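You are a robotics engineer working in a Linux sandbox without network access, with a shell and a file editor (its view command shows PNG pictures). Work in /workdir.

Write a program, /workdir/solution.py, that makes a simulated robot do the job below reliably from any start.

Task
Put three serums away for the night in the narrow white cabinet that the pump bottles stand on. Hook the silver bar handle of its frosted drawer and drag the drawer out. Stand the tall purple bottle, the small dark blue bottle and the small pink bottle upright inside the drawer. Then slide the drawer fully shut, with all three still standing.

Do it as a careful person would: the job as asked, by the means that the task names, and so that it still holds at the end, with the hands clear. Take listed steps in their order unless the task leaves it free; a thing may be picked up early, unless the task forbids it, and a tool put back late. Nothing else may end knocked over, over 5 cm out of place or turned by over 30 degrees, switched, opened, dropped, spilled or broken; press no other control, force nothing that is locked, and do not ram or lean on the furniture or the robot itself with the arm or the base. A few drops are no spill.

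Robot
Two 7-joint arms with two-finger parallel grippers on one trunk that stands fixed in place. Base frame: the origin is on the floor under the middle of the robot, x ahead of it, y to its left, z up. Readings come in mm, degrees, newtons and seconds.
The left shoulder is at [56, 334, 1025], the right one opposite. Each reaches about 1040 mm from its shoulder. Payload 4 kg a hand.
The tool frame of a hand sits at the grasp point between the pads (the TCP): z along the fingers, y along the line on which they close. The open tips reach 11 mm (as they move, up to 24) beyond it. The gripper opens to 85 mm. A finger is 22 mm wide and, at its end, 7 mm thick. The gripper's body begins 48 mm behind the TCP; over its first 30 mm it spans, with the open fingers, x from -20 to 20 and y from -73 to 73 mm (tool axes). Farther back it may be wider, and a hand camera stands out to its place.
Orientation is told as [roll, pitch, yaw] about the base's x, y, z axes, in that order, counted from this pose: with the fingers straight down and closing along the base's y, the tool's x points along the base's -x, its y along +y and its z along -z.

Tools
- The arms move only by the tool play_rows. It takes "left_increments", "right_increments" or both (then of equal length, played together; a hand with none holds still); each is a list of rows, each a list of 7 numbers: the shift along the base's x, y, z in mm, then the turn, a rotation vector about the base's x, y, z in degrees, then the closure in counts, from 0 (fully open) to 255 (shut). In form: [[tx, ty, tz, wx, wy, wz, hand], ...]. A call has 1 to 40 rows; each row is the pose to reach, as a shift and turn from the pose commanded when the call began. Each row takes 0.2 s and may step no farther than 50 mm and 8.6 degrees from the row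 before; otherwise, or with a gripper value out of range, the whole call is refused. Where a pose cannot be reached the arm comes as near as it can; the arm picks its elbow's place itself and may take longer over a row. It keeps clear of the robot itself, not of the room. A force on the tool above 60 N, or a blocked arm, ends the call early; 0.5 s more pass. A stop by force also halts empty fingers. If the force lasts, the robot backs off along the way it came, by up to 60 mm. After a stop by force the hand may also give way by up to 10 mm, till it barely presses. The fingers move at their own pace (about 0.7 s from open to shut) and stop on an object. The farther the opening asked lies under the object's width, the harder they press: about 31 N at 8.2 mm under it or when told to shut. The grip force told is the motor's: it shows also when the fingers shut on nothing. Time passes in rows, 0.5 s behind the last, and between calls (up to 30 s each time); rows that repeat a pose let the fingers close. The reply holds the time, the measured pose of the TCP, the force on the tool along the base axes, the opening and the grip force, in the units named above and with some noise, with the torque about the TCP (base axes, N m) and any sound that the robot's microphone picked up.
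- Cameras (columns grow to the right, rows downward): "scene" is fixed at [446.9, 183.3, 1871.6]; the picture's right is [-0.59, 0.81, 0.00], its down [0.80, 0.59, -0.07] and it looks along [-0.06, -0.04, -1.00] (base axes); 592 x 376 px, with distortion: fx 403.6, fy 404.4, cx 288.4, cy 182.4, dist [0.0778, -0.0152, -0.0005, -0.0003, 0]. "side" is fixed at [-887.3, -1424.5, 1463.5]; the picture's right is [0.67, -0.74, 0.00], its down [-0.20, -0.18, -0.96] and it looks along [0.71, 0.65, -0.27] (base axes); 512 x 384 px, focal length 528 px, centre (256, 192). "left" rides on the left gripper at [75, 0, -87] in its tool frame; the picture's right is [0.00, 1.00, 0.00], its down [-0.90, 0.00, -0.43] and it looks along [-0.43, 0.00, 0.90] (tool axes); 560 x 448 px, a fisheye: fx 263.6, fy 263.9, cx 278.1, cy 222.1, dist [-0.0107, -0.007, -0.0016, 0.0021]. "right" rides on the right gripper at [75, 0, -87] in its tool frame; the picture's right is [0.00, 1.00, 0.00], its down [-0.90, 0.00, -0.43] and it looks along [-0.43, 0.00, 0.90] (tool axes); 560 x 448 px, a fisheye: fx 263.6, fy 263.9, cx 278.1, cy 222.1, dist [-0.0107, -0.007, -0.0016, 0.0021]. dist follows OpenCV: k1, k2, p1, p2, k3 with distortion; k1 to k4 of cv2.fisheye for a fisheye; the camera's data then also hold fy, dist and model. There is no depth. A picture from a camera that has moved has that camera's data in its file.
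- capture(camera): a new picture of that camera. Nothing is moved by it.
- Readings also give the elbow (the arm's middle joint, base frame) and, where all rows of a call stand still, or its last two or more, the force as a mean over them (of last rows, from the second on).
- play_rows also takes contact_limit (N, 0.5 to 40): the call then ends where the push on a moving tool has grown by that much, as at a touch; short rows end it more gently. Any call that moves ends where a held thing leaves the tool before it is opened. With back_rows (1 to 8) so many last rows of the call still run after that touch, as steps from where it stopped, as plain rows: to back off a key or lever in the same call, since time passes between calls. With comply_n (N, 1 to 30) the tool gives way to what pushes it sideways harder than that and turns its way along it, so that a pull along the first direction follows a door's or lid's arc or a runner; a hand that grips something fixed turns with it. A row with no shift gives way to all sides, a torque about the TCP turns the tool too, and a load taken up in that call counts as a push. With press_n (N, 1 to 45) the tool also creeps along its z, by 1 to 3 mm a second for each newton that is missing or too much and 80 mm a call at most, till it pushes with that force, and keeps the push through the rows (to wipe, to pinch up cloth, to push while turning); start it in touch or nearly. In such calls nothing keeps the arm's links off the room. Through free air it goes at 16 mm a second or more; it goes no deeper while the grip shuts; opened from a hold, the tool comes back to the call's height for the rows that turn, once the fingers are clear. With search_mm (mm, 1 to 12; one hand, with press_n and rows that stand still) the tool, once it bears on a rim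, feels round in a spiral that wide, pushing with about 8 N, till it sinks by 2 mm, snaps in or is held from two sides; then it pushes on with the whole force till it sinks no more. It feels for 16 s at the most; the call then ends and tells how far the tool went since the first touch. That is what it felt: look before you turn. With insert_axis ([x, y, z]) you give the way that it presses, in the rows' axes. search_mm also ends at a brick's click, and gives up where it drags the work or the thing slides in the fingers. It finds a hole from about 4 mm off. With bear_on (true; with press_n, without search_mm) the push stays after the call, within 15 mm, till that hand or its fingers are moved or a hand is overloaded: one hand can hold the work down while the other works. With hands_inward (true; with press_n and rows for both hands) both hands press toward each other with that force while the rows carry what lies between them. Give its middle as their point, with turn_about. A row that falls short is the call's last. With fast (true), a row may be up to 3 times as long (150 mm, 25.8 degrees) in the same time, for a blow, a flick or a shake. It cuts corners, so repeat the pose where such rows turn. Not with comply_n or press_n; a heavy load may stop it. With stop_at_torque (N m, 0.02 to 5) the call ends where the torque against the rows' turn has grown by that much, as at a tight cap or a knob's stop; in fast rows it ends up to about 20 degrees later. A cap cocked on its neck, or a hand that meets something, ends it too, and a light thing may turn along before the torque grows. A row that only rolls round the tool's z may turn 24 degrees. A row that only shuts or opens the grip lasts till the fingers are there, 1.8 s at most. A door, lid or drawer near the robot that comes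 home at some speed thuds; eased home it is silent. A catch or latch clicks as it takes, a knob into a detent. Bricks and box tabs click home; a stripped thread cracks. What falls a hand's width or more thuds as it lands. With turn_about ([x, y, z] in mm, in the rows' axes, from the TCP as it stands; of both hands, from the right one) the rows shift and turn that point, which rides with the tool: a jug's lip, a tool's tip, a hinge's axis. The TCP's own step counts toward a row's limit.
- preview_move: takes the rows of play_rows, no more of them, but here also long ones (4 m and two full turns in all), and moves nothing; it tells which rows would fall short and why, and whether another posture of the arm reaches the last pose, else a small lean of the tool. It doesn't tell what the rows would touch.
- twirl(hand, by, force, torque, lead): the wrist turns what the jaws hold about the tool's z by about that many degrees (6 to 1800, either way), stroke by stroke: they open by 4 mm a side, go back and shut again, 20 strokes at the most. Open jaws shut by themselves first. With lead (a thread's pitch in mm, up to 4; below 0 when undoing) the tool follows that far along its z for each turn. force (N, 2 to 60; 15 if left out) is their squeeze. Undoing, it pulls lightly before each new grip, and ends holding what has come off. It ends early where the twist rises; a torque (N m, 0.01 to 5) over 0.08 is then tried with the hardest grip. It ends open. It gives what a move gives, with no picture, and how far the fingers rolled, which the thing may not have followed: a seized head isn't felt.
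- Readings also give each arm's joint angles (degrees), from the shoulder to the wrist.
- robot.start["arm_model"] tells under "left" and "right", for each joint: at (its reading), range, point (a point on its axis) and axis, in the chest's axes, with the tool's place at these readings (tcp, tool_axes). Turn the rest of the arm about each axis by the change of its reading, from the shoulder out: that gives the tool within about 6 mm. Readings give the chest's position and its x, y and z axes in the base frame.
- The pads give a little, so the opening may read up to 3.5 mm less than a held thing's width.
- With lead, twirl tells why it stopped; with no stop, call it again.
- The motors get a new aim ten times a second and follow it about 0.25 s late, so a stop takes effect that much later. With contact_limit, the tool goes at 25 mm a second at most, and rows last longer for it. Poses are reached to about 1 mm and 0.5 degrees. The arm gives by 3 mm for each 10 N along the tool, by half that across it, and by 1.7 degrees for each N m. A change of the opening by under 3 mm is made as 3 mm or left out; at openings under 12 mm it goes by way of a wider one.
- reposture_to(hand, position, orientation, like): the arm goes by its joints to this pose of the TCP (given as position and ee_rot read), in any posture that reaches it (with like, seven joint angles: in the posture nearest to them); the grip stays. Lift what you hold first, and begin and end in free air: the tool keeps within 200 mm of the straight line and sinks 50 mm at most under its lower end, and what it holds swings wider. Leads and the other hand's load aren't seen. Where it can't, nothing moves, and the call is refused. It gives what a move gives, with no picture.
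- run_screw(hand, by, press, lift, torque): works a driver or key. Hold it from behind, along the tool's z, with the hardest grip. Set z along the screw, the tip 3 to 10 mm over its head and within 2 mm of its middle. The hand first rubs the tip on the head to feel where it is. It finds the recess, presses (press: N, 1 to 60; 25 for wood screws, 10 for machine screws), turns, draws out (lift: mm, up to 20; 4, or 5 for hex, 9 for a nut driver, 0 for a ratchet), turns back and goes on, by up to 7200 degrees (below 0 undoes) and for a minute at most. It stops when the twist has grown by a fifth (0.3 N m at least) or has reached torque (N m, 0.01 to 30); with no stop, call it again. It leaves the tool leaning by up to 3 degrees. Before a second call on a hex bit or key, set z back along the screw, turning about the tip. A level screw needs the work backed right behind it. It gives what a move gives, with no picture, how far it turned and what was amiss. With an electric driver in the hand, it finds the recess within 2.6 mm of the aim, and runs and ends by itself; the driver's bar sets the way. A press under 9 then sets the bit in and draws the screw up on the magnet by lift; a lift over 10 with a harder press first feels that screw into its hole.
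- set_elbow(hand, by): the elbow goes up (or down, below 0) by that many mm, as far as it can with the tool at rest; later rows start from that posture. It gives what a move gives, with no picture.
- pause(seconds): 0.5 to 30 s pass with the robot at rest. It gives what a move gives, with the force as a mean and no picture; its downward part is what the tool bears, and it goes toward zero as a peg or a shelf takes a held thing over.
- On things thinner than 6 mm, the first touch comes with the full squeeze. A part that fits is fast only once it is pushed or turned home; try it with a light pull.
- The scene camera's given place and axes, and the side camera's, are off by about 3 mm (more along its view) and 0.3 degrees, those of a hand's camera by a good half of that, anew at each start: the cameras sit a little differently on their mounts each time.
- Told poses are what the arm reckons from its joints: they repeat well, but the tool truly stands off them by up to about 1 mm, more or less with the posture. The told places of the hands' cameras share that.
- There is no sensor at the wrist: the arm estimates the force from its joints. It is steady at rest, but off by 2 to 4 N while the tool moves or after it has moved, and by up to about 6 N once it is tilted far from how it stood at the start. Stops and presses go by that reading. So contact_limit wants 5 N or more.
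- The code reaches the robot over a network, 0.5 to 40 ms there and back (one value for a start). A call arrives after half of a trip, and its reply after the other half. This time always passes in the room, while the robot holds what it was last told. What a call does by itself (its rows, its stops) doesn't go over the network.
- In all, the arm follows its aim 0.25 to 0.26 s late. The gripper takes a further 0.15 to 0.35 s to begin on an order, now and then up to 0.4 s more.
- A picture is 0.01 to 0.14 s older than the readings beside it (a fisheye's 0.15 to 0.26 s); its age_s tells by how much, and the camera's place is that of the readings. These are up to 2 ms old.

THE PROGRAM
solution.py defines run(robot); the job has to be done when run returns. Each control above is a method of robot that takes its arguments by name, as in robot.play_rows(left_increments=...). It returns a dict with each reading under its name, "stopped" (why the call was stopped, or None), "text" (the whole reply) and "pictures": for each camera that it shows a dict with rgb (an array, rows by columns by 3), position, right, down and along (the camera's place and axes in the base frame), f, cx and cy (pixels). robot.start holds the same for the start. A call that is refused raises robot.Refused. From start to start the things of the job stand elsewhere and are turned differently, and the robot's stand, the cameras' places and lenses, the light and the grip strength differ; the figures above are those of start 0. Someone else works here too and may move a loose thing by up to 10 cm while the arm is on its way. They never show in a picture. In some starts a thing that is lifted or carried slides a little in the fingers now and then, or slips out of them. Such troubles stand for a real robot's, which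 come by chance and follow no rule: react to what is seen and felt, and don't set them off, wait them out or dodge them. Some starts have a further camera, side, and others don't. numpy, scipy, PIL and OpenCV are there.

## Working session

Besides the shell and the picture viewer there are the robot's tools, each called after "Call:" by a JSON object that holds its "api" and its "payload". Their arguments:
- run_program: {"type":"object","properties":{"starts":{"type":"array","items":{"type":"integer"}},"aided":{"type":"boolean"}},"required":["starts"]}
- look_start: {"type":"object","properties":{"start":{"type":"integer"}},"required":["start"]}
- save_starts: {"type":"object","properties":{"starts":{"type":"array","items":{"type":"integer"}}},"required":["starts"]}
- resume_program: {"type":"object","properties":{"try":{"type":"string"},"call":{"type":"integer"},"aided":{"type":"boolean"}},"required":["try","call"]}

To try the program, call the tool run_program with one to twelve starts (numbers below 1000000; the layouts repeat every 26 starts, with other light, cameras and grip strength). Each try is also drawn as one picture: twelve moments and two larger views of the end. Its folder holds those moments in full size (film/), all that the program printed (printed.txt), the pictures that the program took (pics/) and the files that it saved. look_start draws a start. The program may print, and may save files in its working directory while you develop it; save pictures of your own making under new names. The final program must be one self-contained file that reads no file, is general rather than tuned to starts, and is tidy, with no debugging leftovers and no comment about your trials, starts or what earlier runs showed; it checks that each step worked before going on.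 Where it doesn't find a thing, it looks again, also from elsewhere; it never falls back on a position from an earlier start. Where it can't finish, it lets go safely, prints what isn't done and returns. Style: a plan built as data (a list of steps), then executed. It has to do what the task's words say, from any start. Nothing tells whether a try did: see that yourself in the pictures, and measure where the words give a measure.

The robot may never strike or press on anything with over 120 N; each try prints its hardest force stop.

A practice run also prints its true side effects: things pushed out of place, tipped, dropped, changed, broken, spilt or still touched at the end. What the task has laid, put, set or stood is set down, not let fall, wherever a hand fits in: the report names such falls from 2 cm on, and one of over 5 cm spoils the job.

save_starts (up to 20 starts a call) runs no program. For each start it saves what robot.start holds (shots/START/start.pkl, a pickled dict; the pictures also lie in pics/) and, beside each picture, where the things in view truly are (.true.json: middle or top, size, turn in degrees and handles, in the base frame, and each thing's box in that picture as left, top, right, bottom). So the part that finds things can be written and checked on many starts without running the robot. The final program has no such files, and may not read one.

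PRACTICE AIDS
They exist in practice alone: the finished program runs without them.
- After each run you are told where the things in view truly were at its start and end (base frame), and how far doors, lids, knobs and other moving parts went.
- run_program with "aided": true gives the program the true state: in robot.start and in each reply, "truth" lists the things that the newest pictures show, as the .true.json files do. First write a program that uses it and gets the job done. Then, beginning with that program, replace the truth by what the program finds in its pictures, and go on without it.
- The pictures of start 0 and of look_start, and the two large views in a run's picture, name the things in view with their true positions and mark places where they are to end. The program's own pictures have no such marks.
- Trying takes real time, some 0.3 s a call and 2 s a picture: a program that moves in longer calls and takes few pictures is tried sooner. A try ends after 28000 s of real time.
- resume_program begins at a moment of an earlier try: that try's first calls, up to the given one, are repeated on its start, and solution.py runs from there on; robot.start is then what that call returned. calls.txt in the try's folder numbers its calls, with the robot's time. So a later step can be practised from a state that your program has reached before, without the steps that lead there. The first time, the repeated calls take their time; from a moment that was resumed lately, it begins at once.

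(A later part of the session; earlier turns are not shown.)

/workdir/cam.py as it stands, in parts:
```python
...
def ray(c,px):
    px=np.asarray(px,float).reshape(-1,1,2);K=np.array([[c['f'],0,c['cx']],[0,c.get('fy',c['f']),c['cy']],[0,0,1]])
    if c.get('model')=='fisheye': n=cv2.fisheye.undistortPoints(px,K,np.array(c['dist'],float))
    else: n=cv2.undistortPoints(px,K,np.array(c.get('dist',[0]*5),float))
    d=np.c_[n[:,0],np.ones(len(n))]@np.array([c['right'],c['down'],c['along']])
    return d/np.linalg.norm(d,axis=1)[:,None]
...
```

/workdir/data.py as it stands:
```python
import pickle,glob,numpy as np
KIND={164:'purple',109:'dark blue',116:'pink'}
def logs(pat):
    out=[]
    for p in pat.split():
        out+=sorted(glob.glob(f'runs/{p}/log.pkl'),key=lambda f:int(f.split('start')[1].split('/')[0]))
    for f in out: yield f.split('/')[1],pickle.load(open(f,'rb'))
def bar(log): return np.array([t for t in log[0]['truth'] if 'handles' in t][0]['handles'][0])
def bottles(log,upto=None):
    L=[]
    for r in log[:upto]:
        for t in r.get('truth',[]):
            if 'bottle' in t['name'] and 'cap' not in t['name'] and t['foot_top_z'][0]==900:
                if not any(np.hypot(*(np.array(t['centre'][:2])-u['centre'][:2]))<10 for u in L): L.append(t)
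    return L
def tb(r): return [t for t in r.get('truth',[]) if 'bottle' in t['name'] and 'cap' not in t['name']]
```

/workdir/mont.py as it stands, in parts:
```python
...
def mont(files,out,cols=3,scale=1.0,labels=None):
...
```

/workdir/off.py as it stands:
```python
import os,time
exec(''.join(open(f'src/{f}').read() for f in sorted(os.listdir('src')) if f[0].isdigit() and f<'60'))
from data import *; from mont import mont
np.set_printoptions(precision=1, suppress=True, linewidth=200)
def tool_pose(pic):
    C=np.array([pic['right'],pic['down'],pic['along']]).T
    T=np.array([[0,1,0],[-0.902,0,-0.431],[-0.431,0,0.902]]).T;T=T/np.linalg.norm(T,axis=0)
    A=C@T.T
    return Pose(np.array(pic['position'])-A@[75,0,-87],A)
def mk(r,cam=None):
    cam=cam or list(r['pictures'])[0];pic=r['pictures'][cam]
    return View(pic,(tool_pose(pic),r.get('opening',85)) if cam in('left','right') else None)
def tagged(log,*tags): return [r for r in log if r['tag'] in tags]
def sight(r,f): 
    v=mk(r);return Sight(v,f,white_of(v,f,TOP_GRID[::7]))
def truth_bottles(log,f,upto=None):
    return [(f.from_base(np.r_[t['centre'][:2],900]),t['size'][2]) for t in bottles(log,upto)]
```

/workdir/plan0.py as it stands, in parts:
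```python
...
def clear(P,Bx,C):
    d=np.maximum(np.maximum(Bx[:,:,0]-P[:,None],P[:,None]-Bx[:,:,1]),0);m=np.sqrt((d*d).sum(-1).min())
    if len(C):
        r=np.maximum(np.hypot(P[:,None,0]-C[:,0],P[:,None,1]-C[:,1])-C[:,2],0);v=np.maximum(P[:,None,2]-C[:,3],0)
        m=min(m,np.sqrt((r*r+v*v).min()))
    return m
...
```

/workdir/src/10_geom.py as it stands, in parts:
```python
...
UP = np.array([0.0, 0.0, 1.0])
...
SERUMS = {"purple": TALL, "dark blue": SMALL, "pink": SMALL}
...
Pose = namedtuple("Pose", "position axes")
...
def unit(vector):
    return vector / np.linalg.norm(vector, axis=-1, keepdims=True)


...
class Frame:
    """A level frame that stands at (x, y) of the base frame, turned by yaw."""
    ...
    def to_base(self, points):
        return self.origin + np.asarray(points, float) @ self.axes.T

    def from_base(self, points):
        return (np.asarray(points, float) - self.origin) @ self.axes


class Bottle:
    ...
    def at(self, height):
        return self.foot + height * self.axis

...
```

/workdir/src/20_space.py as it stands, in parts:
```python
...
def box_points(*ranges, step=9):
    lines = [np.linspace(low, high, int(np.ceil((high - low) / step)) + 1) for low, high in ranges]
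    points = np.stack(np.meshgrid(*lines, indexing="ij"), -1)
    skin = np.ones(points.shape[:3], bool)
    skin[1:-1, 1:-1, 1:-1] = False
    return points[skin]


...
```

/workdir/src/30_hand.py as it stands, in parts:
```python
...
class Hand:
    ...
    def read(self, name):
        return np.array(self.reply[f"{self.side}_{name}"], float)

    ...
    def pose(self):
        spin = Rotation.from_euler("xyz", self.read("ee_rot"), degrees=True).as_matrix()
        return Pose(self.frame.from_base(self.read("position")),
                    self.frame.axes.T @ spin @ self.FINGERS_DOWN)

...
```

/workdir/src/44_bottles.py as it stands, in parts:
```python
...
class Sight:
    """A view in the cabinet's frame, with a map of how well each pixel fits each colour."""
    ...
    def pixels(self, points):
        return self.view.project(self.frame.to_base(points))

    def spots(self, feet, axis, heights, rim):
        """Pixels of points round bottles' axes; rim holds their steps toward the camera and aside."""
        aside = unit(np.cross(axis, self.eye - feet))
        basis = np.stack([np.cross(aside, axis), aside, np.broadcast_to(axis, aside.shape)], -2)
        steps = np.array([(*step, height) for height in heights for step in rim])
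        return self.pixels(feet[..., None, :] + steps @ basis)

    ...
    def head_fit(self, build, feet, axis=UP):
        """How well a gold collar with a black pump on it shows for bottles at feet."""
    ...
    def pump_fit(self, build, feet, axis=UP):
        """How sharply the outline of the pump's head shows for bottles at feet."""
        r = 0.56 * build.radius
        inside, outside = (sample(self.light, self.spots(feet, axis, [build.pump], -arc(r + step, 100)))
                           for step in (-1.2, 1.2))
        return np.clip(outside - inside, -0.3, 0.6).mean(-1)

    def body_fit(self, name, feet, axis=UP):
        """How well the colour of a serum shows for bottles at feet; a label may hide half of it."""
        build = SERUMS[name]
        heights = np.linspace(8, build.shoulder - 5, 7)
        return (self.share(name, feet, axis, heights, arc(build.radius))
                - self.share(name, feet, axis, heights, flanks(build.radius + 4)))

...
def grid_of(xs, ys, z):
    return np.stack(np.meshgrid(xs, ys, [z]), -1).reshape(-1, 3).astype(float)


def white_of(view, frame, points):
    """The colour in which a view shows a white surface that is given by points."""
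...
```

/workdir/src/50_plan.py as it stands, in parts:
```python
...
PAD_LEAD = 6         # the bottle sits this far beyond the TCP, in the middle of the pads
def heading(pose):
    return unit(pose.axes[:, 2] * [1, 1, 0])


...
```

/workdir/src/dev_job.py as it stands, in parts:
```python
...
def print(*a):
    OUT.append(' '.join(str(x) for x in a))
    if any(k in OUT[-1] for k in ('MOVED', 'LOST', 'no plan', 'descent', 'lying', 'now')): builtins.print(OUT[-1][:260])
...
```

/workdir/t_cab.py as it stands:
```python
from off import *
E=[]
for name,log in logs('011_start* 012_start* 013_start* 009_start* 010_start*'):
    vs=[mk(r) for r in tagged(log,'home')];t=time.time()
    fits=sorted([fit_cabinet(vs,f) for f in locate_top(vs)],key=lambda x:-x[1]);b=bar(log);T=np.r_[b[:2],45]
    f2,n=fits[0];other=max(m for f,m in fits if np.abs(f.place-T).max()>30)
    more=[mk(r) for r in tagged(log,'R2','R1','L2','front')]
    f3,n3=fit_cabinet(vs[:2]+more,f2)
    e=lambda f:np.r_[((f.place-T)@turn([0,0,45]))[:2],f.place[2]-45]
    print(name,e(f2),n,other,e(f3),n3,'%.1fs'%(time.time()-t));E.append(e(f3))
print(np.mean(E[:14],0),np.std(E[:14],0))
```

```bash
cd /workdir; cat > t_cal.py <<'E'
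from off import *
H={'purple':164,'dark blue':109,'pink':116}
def peak(g,s,pw=0.85):
    w=np.maximum(s-pw*s.max(),0);return (w@g)/w.sum(),s.max()
ims=[];rows=[]
for name,log in logs('011_start* 012_start* 013_start*'):
    f=Frame(*bar(log)[:2],45);es=[]
    for n in H:
        rs=[[r for r in log if r['tag']==k+' '+n][:1] for k in('look','hover')]
        if not all(rs): continue
        rs=[r[0] for r in rs];t=[t for t in tb(rs[0]) if t['size'][2]==H[n]]
        if not t: continue
        F=f.from_base(np.r_[t[0]['centre'][:2],900]);B=SERUMS[n]
        g=F+grid_of(np.arange(-12,13),np.arange(-12,13),0)
        h=unit(rs[1]['pose'][1][:,2]*[1,1,0]);R=np.array([h,np.cross(UP,h)])
        S=[sight(r,f) for r in rs]
        es.append(R@(peak(g,sum(s.head_fit(B,g)+s.pump_fit(B,g)+s.body_fit(n,g) for s in S))[0]-F))
    r=log[1];pic=r['pictures']['left'];p=r['pose'];pose=Pose(f.to_base(p[0]),f.axes@p[1])
    c=(np.array(pic['position'])-pose.position)@pose.axes;M=np.array([pic['right'],pic['down'],pic['along']])@pose.axes
    print(name,'err',np.mean(es,0),np.std(es,0),'told',c,'rot',np.round(np.degrees([M[0,0],M[0,2],M[2,0]+.431]),2),pic['f'],pic['cx'],pic['cy'],r['opening'])
    if len(ims)<4: ims.append(cv2.resize(pic['rgb'][230:448,80:480,::-1],None,fx=2.2,fy=2.2,interpolation=cv2.INTER_CUBIC))
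ims=[np.clip(255*(i/255)**0.55,0,255).astype(np.uint8) for i in ims]
mont(ims,'tmp/m.png',2,1)
E
python t_cal.py
```

```text
011_start0 err [ 1.4 -1.8] [1.  0.7] told [ 74.1   1.4 -87.9] rot [-0. -0.  0.] 263.6 278.1 222.1 85.3
011_start1 err [ 2.3 -0.9] [0.4 0.4] told [ 75.1   0.9 -86.5] rot [0.1 0.  0.1] 263.6 278.1 222.1 85.1
012_start2 err [-1.8  0.8] [0.5 0.3] told [ 74.    0.  -88.8] rot [-0.1 -0.1  0. ] 263.6 278.1 222.1 85.3
012_start3 err [ 1.1 -2.1] [1.1 0.9] told [ 74.9   1.8 -86.4] rot [0.1 0.  0.1] 263.6 278.1 222.1 85.1
012_start4 err [-0.5  4.6] [0.5 0.3] told [ 75.    0.8 -86.3] rot [-0.1 -0.   0.1] 263.6 278.1 222.1 85.1
012_start5 err [-1.5  3. ] [0.5 0.6] told [ 74.5  -1.  -87.7] rot [-0.   0.1  0. ] 263.6 278.1 222.1 85.2
012_start6 err [ 0.7 -0.9] [0.5 0.1] told [ 74.6   1.1 -87.8] rot [ 0.1 -0.1  0. ] 263.6 278.1 222.1 85.2
012_start7 err [-0.5  2.3] [0.2 0.3] told [ 74.9  -2.  -86.2] rot [-0.1  0.1 -0. ] 263.6 278.1 222.1 85.1
012_start8 err [ 1.1 -0.7] [0.2 0.4] told [ 75.5  -0.4 -85.8] rot [ 0.  -0.1 -0.1] 263.6 278.1 222.1 85.2
012_start9 err [-0.7 -1.3] [0.  0.1] told [ 74.7   0.8 -88. ] rot [-0.1  0.1 -0. ] 263.6 278.1 222.1 85.2
012_start10 err [-2.4 -1. ] [0.1 0.1] told [ 74.7   1.9 -87. ] rot [-0.  0. -0.] 263.6 278.1 222.1 85.1
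012_start11 err [-1.3 -1. ] [0.5 0.4] told [ 75.1   1.4 -86.2] rot [-0.   0.1  0.1] 263.6 278.1 222.1 85.2
012_start14 err [-3.2  0.3] [0.1 0.4] told [ 74.4  -1.  -88.1] rot [0.1 0.  0. ] 263.6 278.1 222.1 85.0
012_start15 err [-2.6  1.3] [0.4 0.6] told [ 74.4  -1.6 -87.8] rot [ 0. -0. -0.] 263.6 278.1 222.1 85.2
013_start12 err [1.2 3.7] [0.3 0.3] told [ 74.2  -1.5 -87.7] rot [0.  0.1 0.1] 263.6 278.1 222.1 85.3
013_start13 err [0.4 1.8] [0. 0.] told [ 74.4  -0.1 -88.6] rot [0.  0.  0.1] 263.6 278.1 222.1 85.1
013_start16 err [-0.3  2.1] [0.4 0.5] told [ 74.8  -2.1 -87.3] rot [0.1 0.1 0. ] 263.6 278.1 222.1 85.0
013_start17 err [ 0.1 -2.2] [0.5 0.4] told [ 74.8   1.7 -87. ] rot [ 0.  0. -0.] 263.6 278.1 222.1 85.3
013_start18 err [ 2.5 -0.6] [0.5 0.5] told [ 75.2   1.2 -86. ] rot [-0.1 -0.  -0. ] 263.6 278.1 222.1 85.0
013_start19 err [ 1.4 -1.8] [0.2 0.9] told [ 75.5  -0.5 -85.8] rot [ 0.1 -0.1 -0.1] 263.6 278.1 222.1 85.1
013_start20 err [-0.4 -1.4] [0.8 0.2] told [ 74.3   1.1 -88.2] rot [ 0.  -0.   0.1] 263.6 278.1 222.1 85.2
013_start21 err [-0.3 -5. ] [0.6 0.7] told [ 74.4   1.8 -87.2] rot [0.  0.1 0. ] 263.6 278.1 222.1 85.3
013_start22 err [-0.3  2.3] [0.8 0.8] told [ 74.1  -1.7 -88.2] rot [-0.  -0.   0.1] 263.6 278.1 222.1 85.3
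013_start23 err [-1.8 -0.8] [0.5 0.3] told [ 74.3   0.6 -88.5] rot [ 0.1 -0.1  0. ] 263.6 278.1 222.1 85.3
013_start24 err [-0.5  1.6] [0.4 0.3] told [ 74.4  -0.4 -88.2] rot [0.1 0.  0. ] 263.6 278.1 222.1 85.0
013_start25 err [-0.9 -2. ] [1.3 0.5] told [ 75.    1.3 -86.4] rot [0.  0.  0.1] 263.6 278.1 222.1 85.1
```

View /workdir/tmp/m.png

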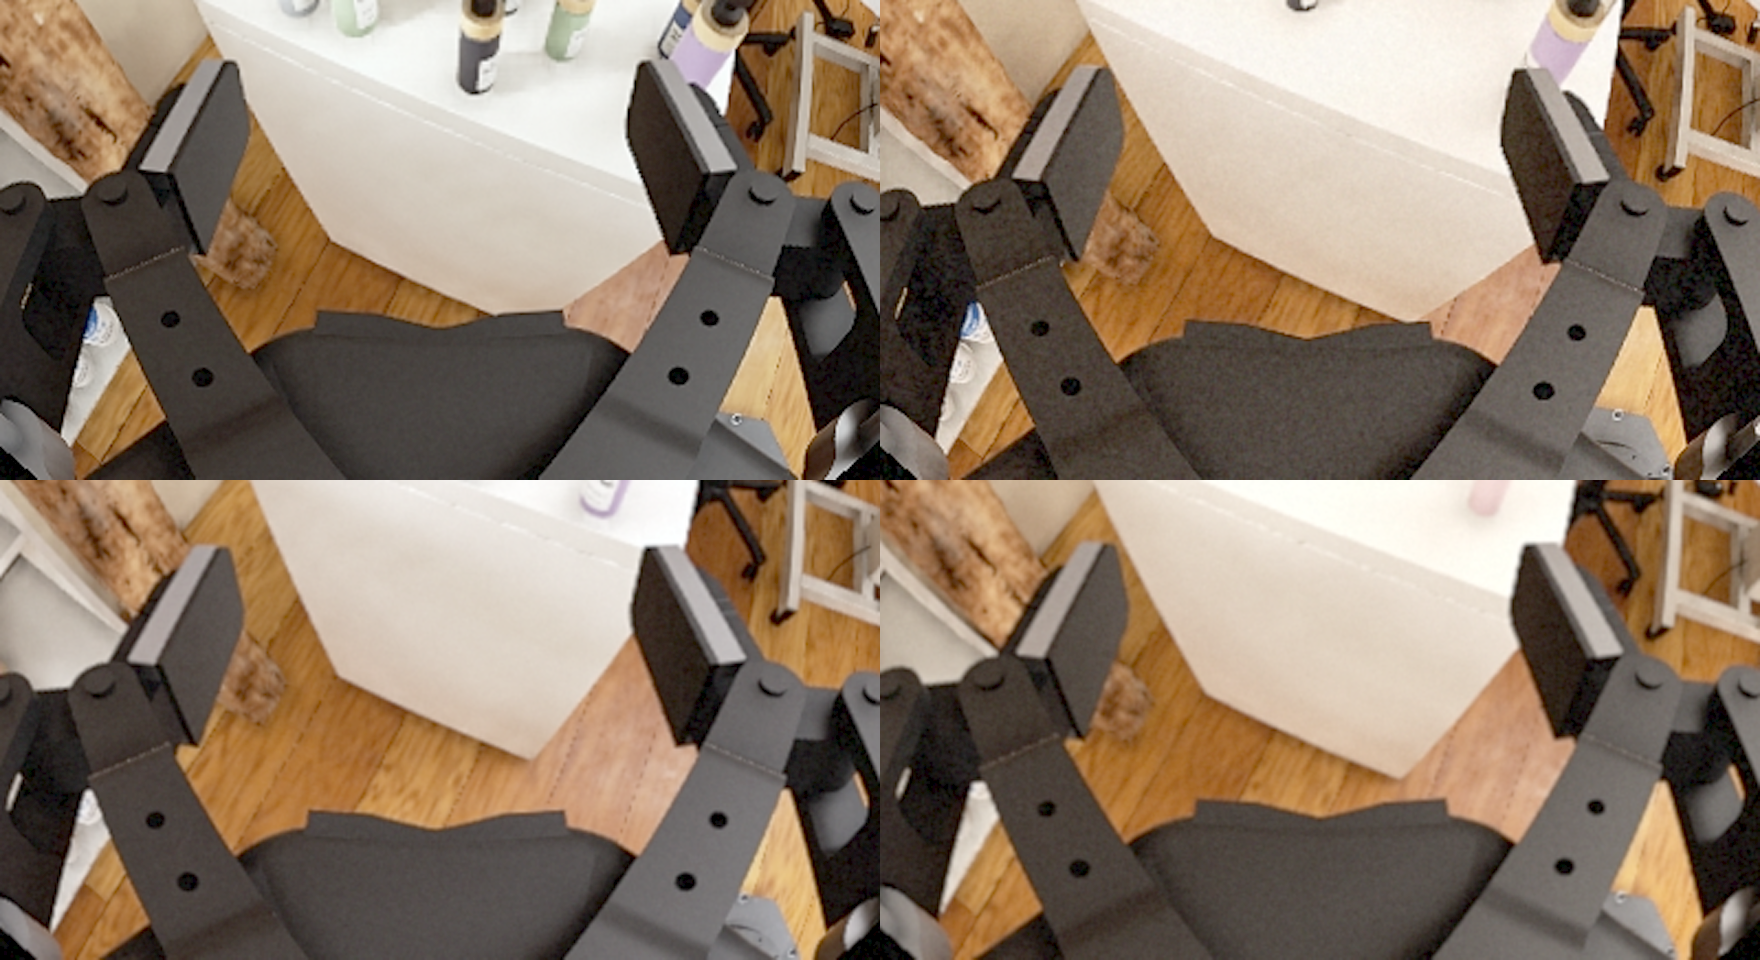

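```bash
cd /workdir; cat > t_cal2.py <<'E'
from off import *
import cam
P0=np.array([[153,378],[167,404],[404,378],[390,404]],float)
allp=[]
for name,log in logs('011_start* 012_start* 013_start*'):
    for r in log[1:3]:
        c=list(r['pictures'])[0];pic=r['pictures'][c];g=np.log(pic['rgb'].mean(-1)+8)
        d=ndimage.gaussian_filter(g,5)-ndimage.gaussian_filter(g,2.5);ps=[];vs=[]
        for p in P0.astype(int):
            w=d[p[1]-12:p[1]+13,p[0]-14:p[0]+15];i,j=np.unravel_index(w.argmax(),w.shape);ww=np.maximum(w-.7*w.max(),0)*(np.hypot(*(np.indices(w.shape)-np.array([i,j])[:,None,None]))<4);cy,cx=ndimage.center_of_mass(ww)
            ps.append([p[0]-14+cx,p[1]-12+cy]);vs.append(w.max())
        allp.append(ps)
        if len(allp)<9: print(name,c,np.array(ps).ravel(),np.round(np.array(vs)*100))
allp=np.array(allp);m=np.median(allp,0);print(m,allp.std(0), allp[::2].mean(0),allp[1::2].mean(0))
nom=dict(pic,position=[75,0,-87],right=[0,1,0],down=[-0.902,0,-0.431],along=[-0.431,0,0.902])
D=cam.ray(nom,allp.mean(0))
for X in (17,19.5): print(X,np.array([75,0,-87])+D*((X-75)/D[:,0])[:,None])
E
python t_cal2.py
```

```text
011_start0 left [157.  374.7 171.8 401.2 402.  374.2 388.  400.5] [45. 49. 80. 84.]
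011_start0 right [158.7 376.  173.  401.5 396.5 375.8 382.3 401.3] [37. 37. 49. 57.]
011_start1 left [152.5 378.7 166.3 405.3 396.3 380.8 381.1 407.1] [49. 52. 77. 80.]
011_start1 right [157.  383.2 172.5 410.6 406.6 382.4 392.4 409.3] [49. 51. 68. 75.]
012_start2 left [150.2 384.2 165.1 412.1 406.1 384.1 391.3 412.2] [53. 55. 86. 91.]
012_start2 right [150.6 380.7 164.8 407.7 398.1 382.4 383.  409.2] [59. 60. 73. 80.]
012_start3 left [155.5 379.1 170.3 406.3 405.  378.3 390.7 405.3] [48. 53. 76. 85.]
012_start3 right [157.  388.7 172.2 415.4 405.4 387.9 391.  414.9] [49. 51. 61. 69.]
[[155.7 379. ]
 [170.6 405.5]
 [400.9 378.4]
 [386.9 404.6]] [[4.8 5.1]
 [5.  5.7]
 [4.4 5.3]
 [4.8 5.9]] [[155.6 380.1]
 [170.3 406.8]
 [402.1 379.7]
 [388.3 405.4]] [[155.5 378.5]
 [170.  404.9]
 [399.9 378.6]
 [385.5 405.1]]
17 [[ 17.  -30.7 -56.8]
 [ 17.  -24.9 -63.6]
 [ 17.   30.8 -56.8]
 [ 17.   25.1 -63.5]]
19.5 [[ 19.5 -29.4 -58.1]
 [ 19.5 -23.8 -64.6]
 [ 19.5  29.5 -58.1]
 [ 19.5  24.  -64.5]]
```

```bash
cd /workdir; cat > src/40_view.py <<'E'


# ---------------------------------------------------------------- pictures

class View:
    """A picture with its camera, in the base frame; clear masks what is not worth looking at."""

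    def __init__(self, picture):
        self.rgb = np.asarray(picture["rgb"], np.float32)
        self.position = np.array(picture["position"], float)
        self.axes = np.array([picture["right"], picture["down"], picture["along"]], float)
        self.focal = np.array([picture["f"], picture.get("fy", picture["f"])])
        self.centre = np.array([picture["cx"], picture["cy"]])
        self.lens = np.r_[picture.get("dist", []), np.zeros(5)]
        self.fisheye = picture.get("model") == "fisheye"
        self.pale = ndimage.gaussian_filter(self.rgb.min(-1), 0.6)
        self.clear = np.ones(self.pale.shape, np.float32)

    def project(self, points):
        x, y, z = np.moveaxis((points - self.position) @ self.axes.T, -1, 0)
        k = self.lens
        if self.fisheye:
            radius = np.hypot(x, y) + 1e-9
            angle = np.arctan2(radius, z)
            scale = angle * np.polyval([k[3], k[2], k[1], k[0], 1], np.minimum(angle ** 2, 2)) / radius
            flat = np.stack([x * scale, y * scale], -1)
        else:
            x, y = x / np.maximum(z, 1), y / np.maximum(z, 1)
            square = np.minimum(x * x + y * y, 2)
            scale = np.polyval([k[4], k[1], k[0], 1], square)
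            flat = np.stack([x * scale + 2 * k[2] * x * y + k[3] * (square + 2 * x * x),
                             y * scale + 2 * k[3] * x * y + k[2] * (square + 2 * y * y)], -1)
        return self.centre + self.focal * flat

    def mask_hand(self, pose, opening):
        """Leave out the rim of a hand camera's lens and the gripper in front of it."""
        rows, columns = np.indices(self.clear.shape)
        self.clear[np.hypot(columns - self.centre[0], rows - self.centre[1]) > 1.04 * self.focal[0]] = 0
        half = opening / 2
        tip = box_points((-11, 11), (half - 0.5, half + 10), (-20, 24 - 0.13 * opening))
        link = np.vstack([box_points((-19, 19), (half + 3, half + 27), (-25, -18)),
                          box_points((-19, 19), (14, 70), (-80, -70))])
        palm = box_points((-30, 30), (-75, 75), (-110, -76))
        for part in (tip, tip * [1, -1, 1], link, link * [1, -1, 1], palm):
            outline = cv2.convexHull(self.project(pose.position + part @ pose.axes.T).astype(np.int32))
            cv2.fillConvexPoly(self.clear, outline, 0)

    def mount_error(self, pose):
        """How far a hand camera sits from its told place, by the holes in the fully open fingers."""
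        holes = np.array([(19.5, side * y, z) for y, z in ((29.5, -58.1), (23.9, -64.5)) for side in (-1, 1)])
        level = np.log(self.rgb.mean(-1) + 8)
        dents = np.minimum(ndimage.gaussian_filter(level, 5) - ndimage.gaussian_filter(level, 2.5), 0.9)
        errors = np.stack(np.meshgrid(*[np.arange(-7, 7.1, 0.35)] * 3), -1).reshape(-1, 1, 3)
        depths = np.clip(sample(dents, self.project(pose.position + (holes - errors) @ pose.axes.T)), 0, None)
        fits = np.prod(depths, -1) ** 0.25
        return errors[fits.argmax(), 0] if fits.max() > 0.12 else np.zeros(3)


def sample(image, pixels):
    """The image's values at pixels; zero outside."""
    flat = pixels.reshape(-1, 2).astype(np.float32)
    grid = np.resize(flat, (len(flat) // 1000 + 1, 1000, 2))
    values = cv2.remap(image, grid, None, cv2.INTER_LINEAR)
    return values.reshape(grid.size // 2, -1)[:len(flat)].reshape(pixels.shape[:-1] + image.shape[2:])
E
cat > off.py <<'E'
import os,time
exec(''.join(open(f'src/{f}').read() for f in sorted(os.listdir('src')) if f[0].isdigit() and f<'60'))
import data
from data import bar,bottles,tb,KIND; from mont import mont
np.set_printoptions(precision=1, suppress=True, linewidth=200)
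H={'purple':164,'dark blue':109,'pink':116}
def tool_pose(pic):
    C=np.array([pic['right'],pic['down'],pic['along']]).T
    T=np.array([[0,1,0],[-0.902,0,-0.431],[-0.431,0,0.902]]).T;T=T/np.linalg.norm(T,axis=0)
    A=C@T.T
    return Pose(np.array(pic['position'])-A@[75,0,-87],A)
CAL={}
def logs(p):
    for name,log in data.logs(p):
        f=Frame(*bar(log)[:2],45);CAL.clear()
        for r in log[1:]:
            if not r.get('pictures'): continue
            c=list(r['pictures'])[0]
            if c in('left','right'):
                r['base']=Pose(f.to_base(r['pose'][0]),f.axes@r['pose'][1]) if 'pose' in r else tool_pose(r['pictures'][c])
                if c not in CAL: CAL[c]=View(r['pictures'][c]).mount_error(r['base'])
        yield name,log
def mk(r,cam=None):
    cam=cam or list(r['pictures'])[0];v=View(r['pictures'][cam])
    if cam in('left','right'): v.position+=r['base'].axes@CAL[cam];v.mask_hand(r['base'],r.get('opening',85))
    return v
def tagged(log,*tags): return [r for r in log if r['tag'] in tags]
def sight(r,f): 
    v=mk(r);return Sight(v,f,white_of(v,f,TOP_GRID[::7]))
def truth_bottles(log,f,upto=None):
    return [(f.from_base(np.r_[t['centre'][:2],900]),t['size'][2]) for t in bottles(log,upto)]
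def peak(g,s,pw=0.85):
    w=np.maximum(s-pw*s.max(),0);return (w@g)/w.sum(),s.max()
E
python t_fit.py | grep -E "all|head0|pump1"; python t_cab.py | sed -n '1,14p;$p'
```

```text
('all0', 'dark blue') 25 mean [-0.3  0.4] sd [1.1 0.9] max [3.  2.8] score 1.38 min 1.20
('all0', 'pink') 22 mean [0.5 0.4] sd [1.1 0.8] max [2.7 2.7] score 1.45 min 0.79
('all0', 'purple') 26 mean [0.1 0.7] sd [1.7 1. ] max [4.5 2.7] score 1.32 min 0.86
('all01', 'dark blue') 25 mean [0.2 0.4] sd [0.9 0.8] max [2.4 2.8] score 2.18 min 1.95
('all01', 'pink') 22 mean [0.7 0.5] sd [1.  0.9] max [3.1 3. ] score 2.34 min 1.43
('all01', 'purple') 26 mean [0.1 0.6] sd [1.1 0.8] max [3.4 2.3] score 2.10 min 1.37
('all1', 'dark blue') 25 mean [0.6 0.3] sd [0.8 0.8] max [2.3 2.7] score 0.85 min 0.78
('all1', 'pink') 22 mean [1.1 0.6] sd [1.3 1.1] max [5.9 3.3] score 0.93 min 0.70
('all1', 'purple') 26 mean [0.8 0.6] sd [1.9 1. ] max [8.6 2.5] score 0.84 min 0.44
('head0', 'dark blue') 25 mean [1.  0.6] sd [1. 1.] max [3.6 3.5] score 0.65 min 0.56
('head0', 'pink') 22 mean [1.4 0.4] sd [1.  0.8] max [3.3 2.5] score 0.63 min 0.49
('head0', 'purple') 26 mean [2.1 0.8] sd [1.7 1. ] max [6.4 3.2] score 0.56 min 0.40
('pump1', 'dark blue') 25 mean [-0.   0.2] sd [0.8 0.8] max [2.1 2.5] score 0.59 min 0.57
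('pump1', 'pink') 22 mean [0.2 0.3] sd [0.9 1.3] max [2.5 4. ] score 0.56 min 0.24
('pump1', 'purple') 26 mean [-0.7  0.5] sd [1.6 0.9] max [7.  2.2] score 0.58 min 0.32
011_start0 [-4.3  2.4 -0.6] 173 81 [-0.9  0.8 -0.1] 335 1.7s
011_start1 [-1.5 -0.9 -0.8] 221 102 [-1.3 -0.4 -0.4] 365 1.7s
012_start2 [-2.9  2.6 -0.7] 253 130 [-1.   1.1 -0.1] 421 1.6s
012_start3 [-1.   1.9 -0.4] 252 158 [-1.3  1.  -0.2] 415 1.7s
012_start4 [ 1.6 -0.4 -0.2] 282 139 [ 1.9  0.7 -0. ] 408 2.0s
012_start5 [ 1.  4. -1.] 211 96 [-0.4  2.8 -0.1] 383 1.8s
012_start6 [-1.6  2.7 -0.1] 301 161 [-1.4  1.  -0.1] 406 1.8s
012_start7 [ 0.1  1.4 -0. ] 294 126 [-0.   1.4 -0.1] 424 1.7s
012_start8 [-1.1  3.3 -0.6] 246 142 [-1.3  3.5 -0.4] 399 1.7s
012_start9 [-0.6 -2.2 -0. ] 260 143 [-0.1  0.2  0.1] 386 1.8s
012_start10 [ 0.2  3.2 -0.4] 294 140 [-0.1  2.8 -0.2] 395 1.7s
012_start11 [-0.6  0.5 -0.1] 206 138 [ 0.3  0.8 -0.2] 398 1.6s
012_start14 [-3.7  5.7 -0. ] 296 157 [-0.7  2.9 -0.3] 420 1.6s
012_start15 [-0.7  0.2 -0.2] 298 142 [-0.5  1.  -0.1] 394 1.7s
[-0.5  1.4 -0.2] [0.9 1.1 0.1]
```

```bash
cd /workdir; cat > t_hand.py <<'E'
from off import *
import collections
E=collections.defaultdict(list);bad=[]
for name,log in logs('011_start* 012_start* 013_start*'):
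    f=Frame(*bar(log)[:2],45);white=None
    for r in log:
        k,_,n=r['tag'].partition(' ')
        if k=='hover': v=mk(r);white=white_of(v,f,TOP_GRID[::7])
        if k[:5] not in('gripp','carry') or 'left' not in r['pictures']: continue
        t=[t for t in tb(r) if t['size'][2]==H[n]]
        if not t or t[0]['tilt']>10: continue
        B=SERUMS[n];P=Pose(*r['pose']);h=heading(P);v=mk(r)
        s=Sight(v,f,np.percentile(v.rgb[v.clear>0],90,axis=0))
        F=f.from_base(t[0]['centre'])-UP*H[n]/2
        F0=P.position+PAD_LEAD*P.axes[:,2]-UP*(B.shoulder+1)
        d=grid_of(np.arange(-8,9),np.arange(-12,56),0)[:,:2];g=F0+d[:,:1]*h-d[:,1:]*UP
        sc=s.pump_fit(B,g)+0.5*s.head_fit(B,g)
        e,m=peak(d,sc,.9);tr=np.array([(F-F0)@h,(F0-F)[2]])
        E[k,n].append([*(e-tr),m])
        if abs(e-tr)[1]>7 or tr[1]>14: print(name,r['tag'],'true',tr,'est',e,'%.2f'%m,t[0]['tilt'],r['opening'])
        if abs(e-tr)[1]>7: bad.append(r['pictures']['left']['rgb'][150:390,160:400,::-1].copy())
for k in sorted(E):
    e=np.array(E[k]);print(k,len(e),'mean',e.mean(0)[:2],'sd',e.std(0)[:2],'max',np.abs(e).max(0)[:2],'score %.2f min %.2f'%(e[:,2].mean(),e[:,2].min()))
if bad: mont([np.clip(255*(i/255)**0.6,0,255).astype(np.uint8) for i in bad[:18]],'tmp/m.png',6,1.2)
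E
python t_hand.py > tmp/o.txt; wc -l tmp/o.txt; grep -v "^(" tmp/o.txt | head -50; grep "^(" tmp/o.txt
```

```text
174 tmp/o.txt
011_start0 carry2 purple true [0.4 3.8] est [-1.9 41.5] 0.43 2 34.9
011_start0 carry3 purple true [-0.3  4.1] est [-2.1 52.6] 0.38 1 34.9
011_start0 carry2 dark blue true [0.6 1.2] est [-6.  12.1] 0.32 0 29.6
011_start0 carry3 dark blue true [-0.   2.2] est [-3.3 11.4] 0.31 0 29.6
011_start0 gripped pink true [0.8 8.3] est [ 7.  43.6] 0.24 0 29.2
011_start0 carry1 pink true [-0.  8.] est [ 7.1 49.1] 0.26 0 29.2
011_start0 carry2 pink true [-0.5  8.2] est [ 0.  34.2] 0.34 0 29.2
011_start0 carry3 pink true [0.1 7.9] est [  7.6 -11.5] 0.32 0 29.2
011_start1 carry2 purple true [-0.8  1.7] est [ 2.5 51.3] 0.38 0 35.2
011_start1 carry3 purple true [-1.2  0.6] est [ 7.5 -6.5] 0.31 1 35.2
011_start1 carry2 dark blue true [0.4 2.4] est [ 6.7 -6.1] 0.25 0 29.4
011_start1 carry3 dark blue true [0.4 2.7] est [ 5.3 -6.6] 0.26 0 29.4
011_start1 carry2 pink true [-0.   8.6] est [-6.9 31.6] 0.30 0 29.4
011_start1 carry3 pink true [-0.5  7.5] est [-5.  52.7] 0.38 0 29.4
012_start2 carry2 purple true [1.1 0. ] est [-0.2 46.3] 0.30 1 35.6
012_start2 carry2 dark blue true [0.7 1.6] est [-3.6  9.7] 0.30 0 29.5
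012_start2 carry3 dark blue true [0.2 1.2] est [-3.3 14.6] 0.28 0 29.5
012_start2 carry1 pink true [-0.4  8. ] est [ -4. -11.] 0.33 0 29.5
012_start2 carry2 pink true [-0.5  8.5] est [-2.2 -6.3] 0.25 0 29.5
012_start3 gripped purple true [0.  0.9] est [-1.9 23.9] 0.28 0 35.1
012_start3 carry0 purple true [0.1 0.9] est [ 2.7 31.3] 0.27 0 35.1
012_start3 carry1 purple true [1. 1.] est [-3.  22.6] 0.30 0 35.1
012_start3 carry2 purple true [0.4 0.5] est [ 5.4 54.7] 0.33 0 35.1
012_start3 carry3 purple true [0.1 0.3] est [ 0.1 34.7] 0.25 0 35.1
012_start3 carry2 dark blue true [-0.1  1.2] est [-6.1 15.8] 0.35 1 29.6
012_start3 carry2 pink true [1.2 8.7] est [ 3.8 52. ] 0.37 0 29.6
012_start3 carry3 pink true [0.6 8.7] est [-3.  52.3] 0.22 0 29.6
012_start4 carry2 purple true [0.  0.3] est [-4.2 40.2] 0.41 0 35.3
012_start4 carry3 purple true [0.5 0.3] est [  2. -12.] 0.28 0 35.3
012_start4 carry2 pink true [1.1 7.5] est [-4.7 15.1] 0.38 1 29.6
012_start4 carry3 pink true [0.7 7.1] est [-6.8 34.8] 0.31 0 29.6
012_start5 gripped purple true [0.7 0.2] est [4.9 7.3] 0.59 0 35.2
012_start5 carry0 purple true [ 0.6 -0.1] est [5.9 9.9] 0.58 0 35.2
012_start5 carry1 purple true [1.1 0.2] est [ 6.5 11.7] 0.56 1 35.2
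012_start5 carry2 purple true [ 0.7 -0. ] est [-3.9 22.8] 0.41 0 35.2
012_start5 carry3 purple true [0.6 0.2] est [-7.9 52. ] 0.42 0 35.2
012_start5 carry2 dark blue true [0.8 0.7] est [-3.6 11.4] 0.26 1 29.6
012_start5 carry3 dark blue true [0.3 0.6] est [-3.5 14.2] 0.25 0 29.6
012_start5 carry2 pink true [-0.1  7.3] est [-0.9 53.7] 0.46 0 29.6
012_start5 carry3 pink true [0.1 7.7] est [-2.3 41.4] 0.25 0 29.6
012_start6 carry1 purple true [ 0.4 -0.1] est [-3.  20.2] 0.31 1 35.5
012_start6 carry2 purple true [0.4 1. ] est [-1.4 33.9] 0.43 1 35.3
012_start6 carry3 purple true [0.9 0.4] est [-1.6 21.3] 0.32 1 35.3
012_start6 carry0 dark blue true [-0.3 22.1] est [-0.1 21.4] 0.70 0 29.5
012_start6 carry1 dark blue true [-0.3 22.7] est [-0.4 20.4] 0.68 1 29.5
012_start6 carry2 dark blue true [-0.2 22.4] est [ -4.7 -10.9] 0.28 0 29.5
012_start6 carry3 dark blue true [-1.9 25.1] est [-7.5 15.9] 0.45 3 29.5
012_start6 gripped pink true [1.  7.9] est [ -3.7 -10.9] 0.30 0 29.5
012_start6 carry2 pink true [1.1 8.1] est [-1.4 18.4] 0.34 0 29.5
012_start6 carry3 pink true [0.2 7.7] est [-6.7 23.5] 0.34 0 29.5
('carry0', 'dark blue') 27 mean [0.6 2.8] sd [0.9 1.9] max [2.8 6.2] score 0.72 min 0.65
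('carry0', 'pink') 22 mean [ 0.2 -0.2] sd [1.9 6.9] max [ 4.8 20.4] score 0.54 min 0.22
('carry0', 'purple') 26 mean [1.2 7.3] sd [1.8 9. ] max [ 5.3 35.4] score 0.61 min 0.27
('carry1', 'dark blue') 25 mean [0.7 3. ] sd [0.9 1.6] max [2.8 5.6] score 0.71 min 0.61
('carry1', 'pink') 22 mean [0.6 1.8] sd [ 2. 11.] max [ 7.2 41.2] score 0.56 min 0.23
('carry1', 'purple') 25 mean [0.9 7.9] sd [2.3 7.9] max [ 5.4 29.4] score 0.59 min 0.30
('carry2', 'dark blue') 25 mean [-1.6  7. ] sd [ 3.2 17.6] max [ 6.5 50.7] score 0.31 min 0.25
('carry2', 'pink') 22 mean [-1.1 24. ] sd [ 2.9 20.9] max [ 6.8 46.6] score 0.34 min 0.22
('carry2', 'purple') 25 mean [-1.1 36.4] sd [ 2.5 13.3] max [ 5.4 55.9] score 0.40 min 0.28
('carry3', 'dark blue') 25 mean [-1.1  7.8] sd [ 2.5 17.3] max [ 5.6 52.9] score 0.36 min 0.25
('carry3', 'pink') 22 mean [0.3 7.9] sd [ 4.8 24. ] max [ 8.4 45.5] score 0.30 min 0.20
('carry3', 'purple') 25 mean [-0.5 25.4] sd [ 4.2 21.4] max [10.  54.3] score 0.36 min 0.23
('gripped', 'dark blue') 27 mean [0.7 3.9] sd [0.9 1.3] max [2.9 7.8] score 0.72 min 0.62
('gripped', 'pink') 22 mean [0.5 1.1] sd [ 2.4 10.9] max [ 6.3 35.3] score 0.58 min 0.21
('gripped', 'purple') 26 mean [0.1 5.8] sd [2.3 7.3] max [ 8.2 28. ] score 0.64 min 0.28
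```

View /workdir/tmp/m.png

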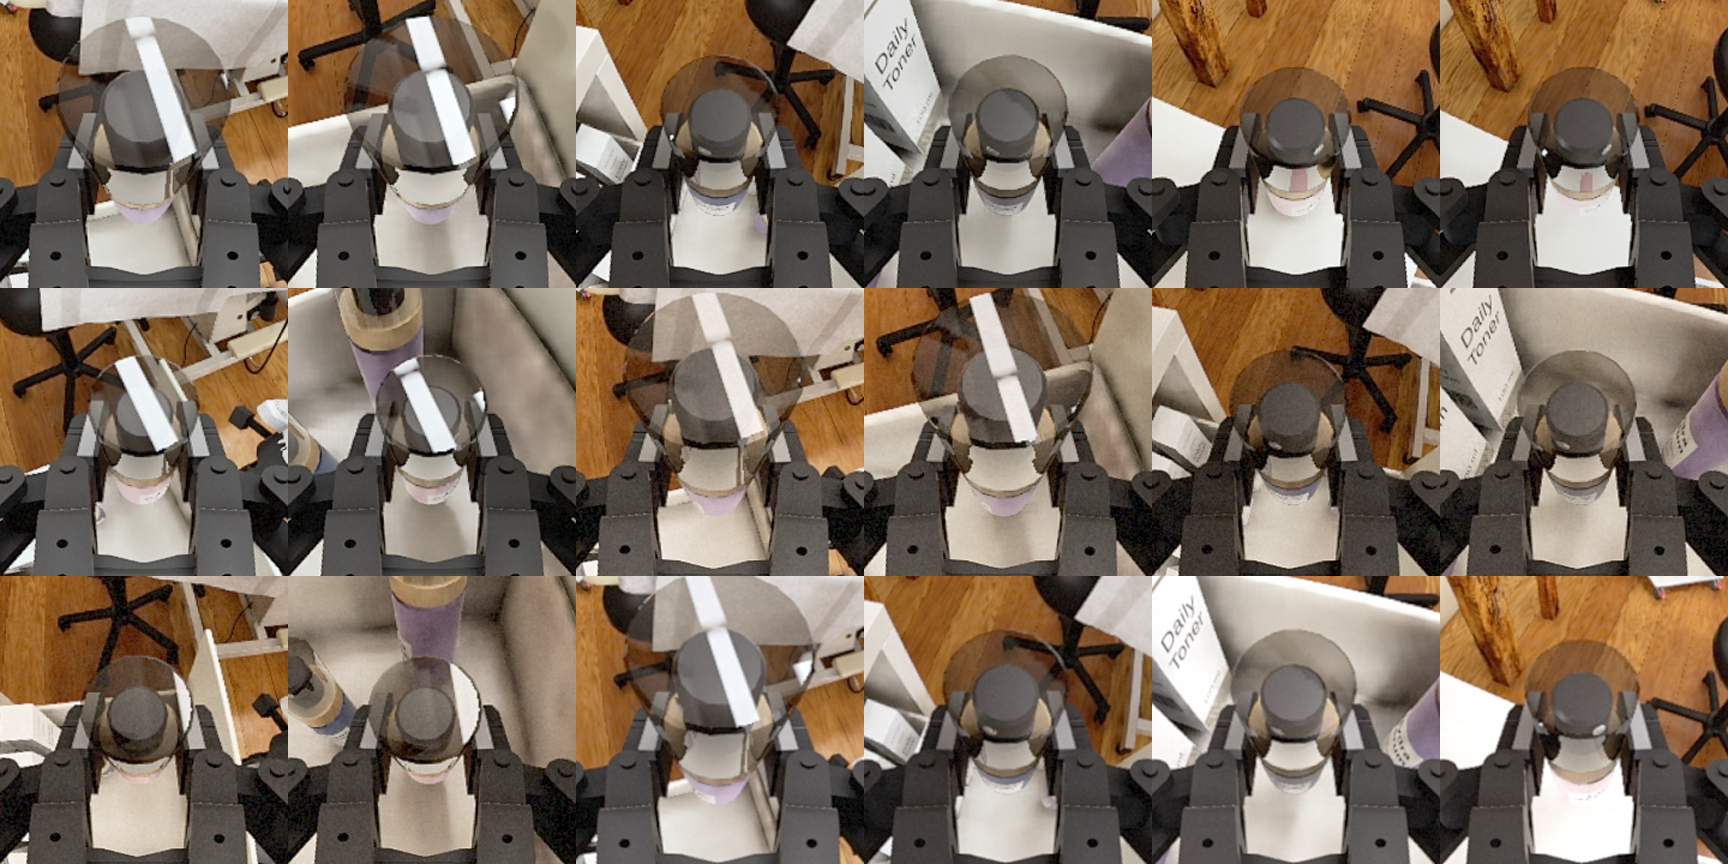

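```bash
cd /workdir; cat > t_rim.py <<'E'
from off import *
import collections
# radial profile of log brightness about the cap's top and the pump's top, at true pose, aligned by best local fit
D=collections.defaultdict(list)
rs=np.arange(5,22,0.25)
for name,log in logs('011_start* 012_start* 013_start*'):
    f=Frame(*bar(log)[:2],45)
    for r in log:
        k,_,n=r['tag'].partition(' ')
        if k not in('gripped','carry2') or 'left' not in r['pictures']: continue
        t=[t for t in tb(r) if t['size'][2]==H[n]]
        if not t or t[0]['tilt']>0: continue
        B=SERUMS[n];v=mk(r);s=Sight(v,f,255);L=np.log(v.rgb[...,0]+6).astype(np.float32)
        F=f.from_base(t[0]['centre'])-UP*H[n]/2
        for nm,h in(('cap',B.height),('pump',B.pump)):
            D[B.radius,nm].append([np.median(sample(L,s.spots(F,UP,[h],-arc(q+.25,100)))-sample(L,s.spots(F,UP,[h],-arc(q-.25,100)))) for q in rs])
for k in sorted(D):
    d=np.array(D[k]);m=d.mean(0);print(k,len(d),[(rs[i],round(float(m[i]),2)) for i in range(1,len(rs)-1) if m[i]>max(m[i-1],m[i+1],.02)],'peaks',np.percentile(rs[d.argmax(1)],[10,25,50,75,90]),np.percentile(d.max(1),[10,50,90])*100)
E
python t_rim.py
```

```text
(15.0, 'cap') 87 [(np.float64(14.5), 0.06)] peaks [ 5.7 12.5 13.8 14.5 15.4] [ 7.8 16.1 31.1]
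(15.0, 'pump') 87 [(np.float64(8.0), 0.13), (np.float64(17.5), 0.02), (np.float64(18.25), 0.02)] peaks [ 7.2  7.5  8.5 17.5 19.8] [ 7.4 20.1 68.8]
(18.5, 'cap') 42 [(np.float64(16.5), 0.03), (np.float64(17.75), 0.06)] peaks [ 8.9 16.3 17.2 17.8 18.9] [ 4.8 14.7 24. ]
(18.5, 'pump') 42 [(np.float64(8.75), 0.12), (np.float64(9.5), 0.13)] peaks [ 8.5  8.8  9.2 10.4 11.4] [ 4.2 20.2 62.8]
```

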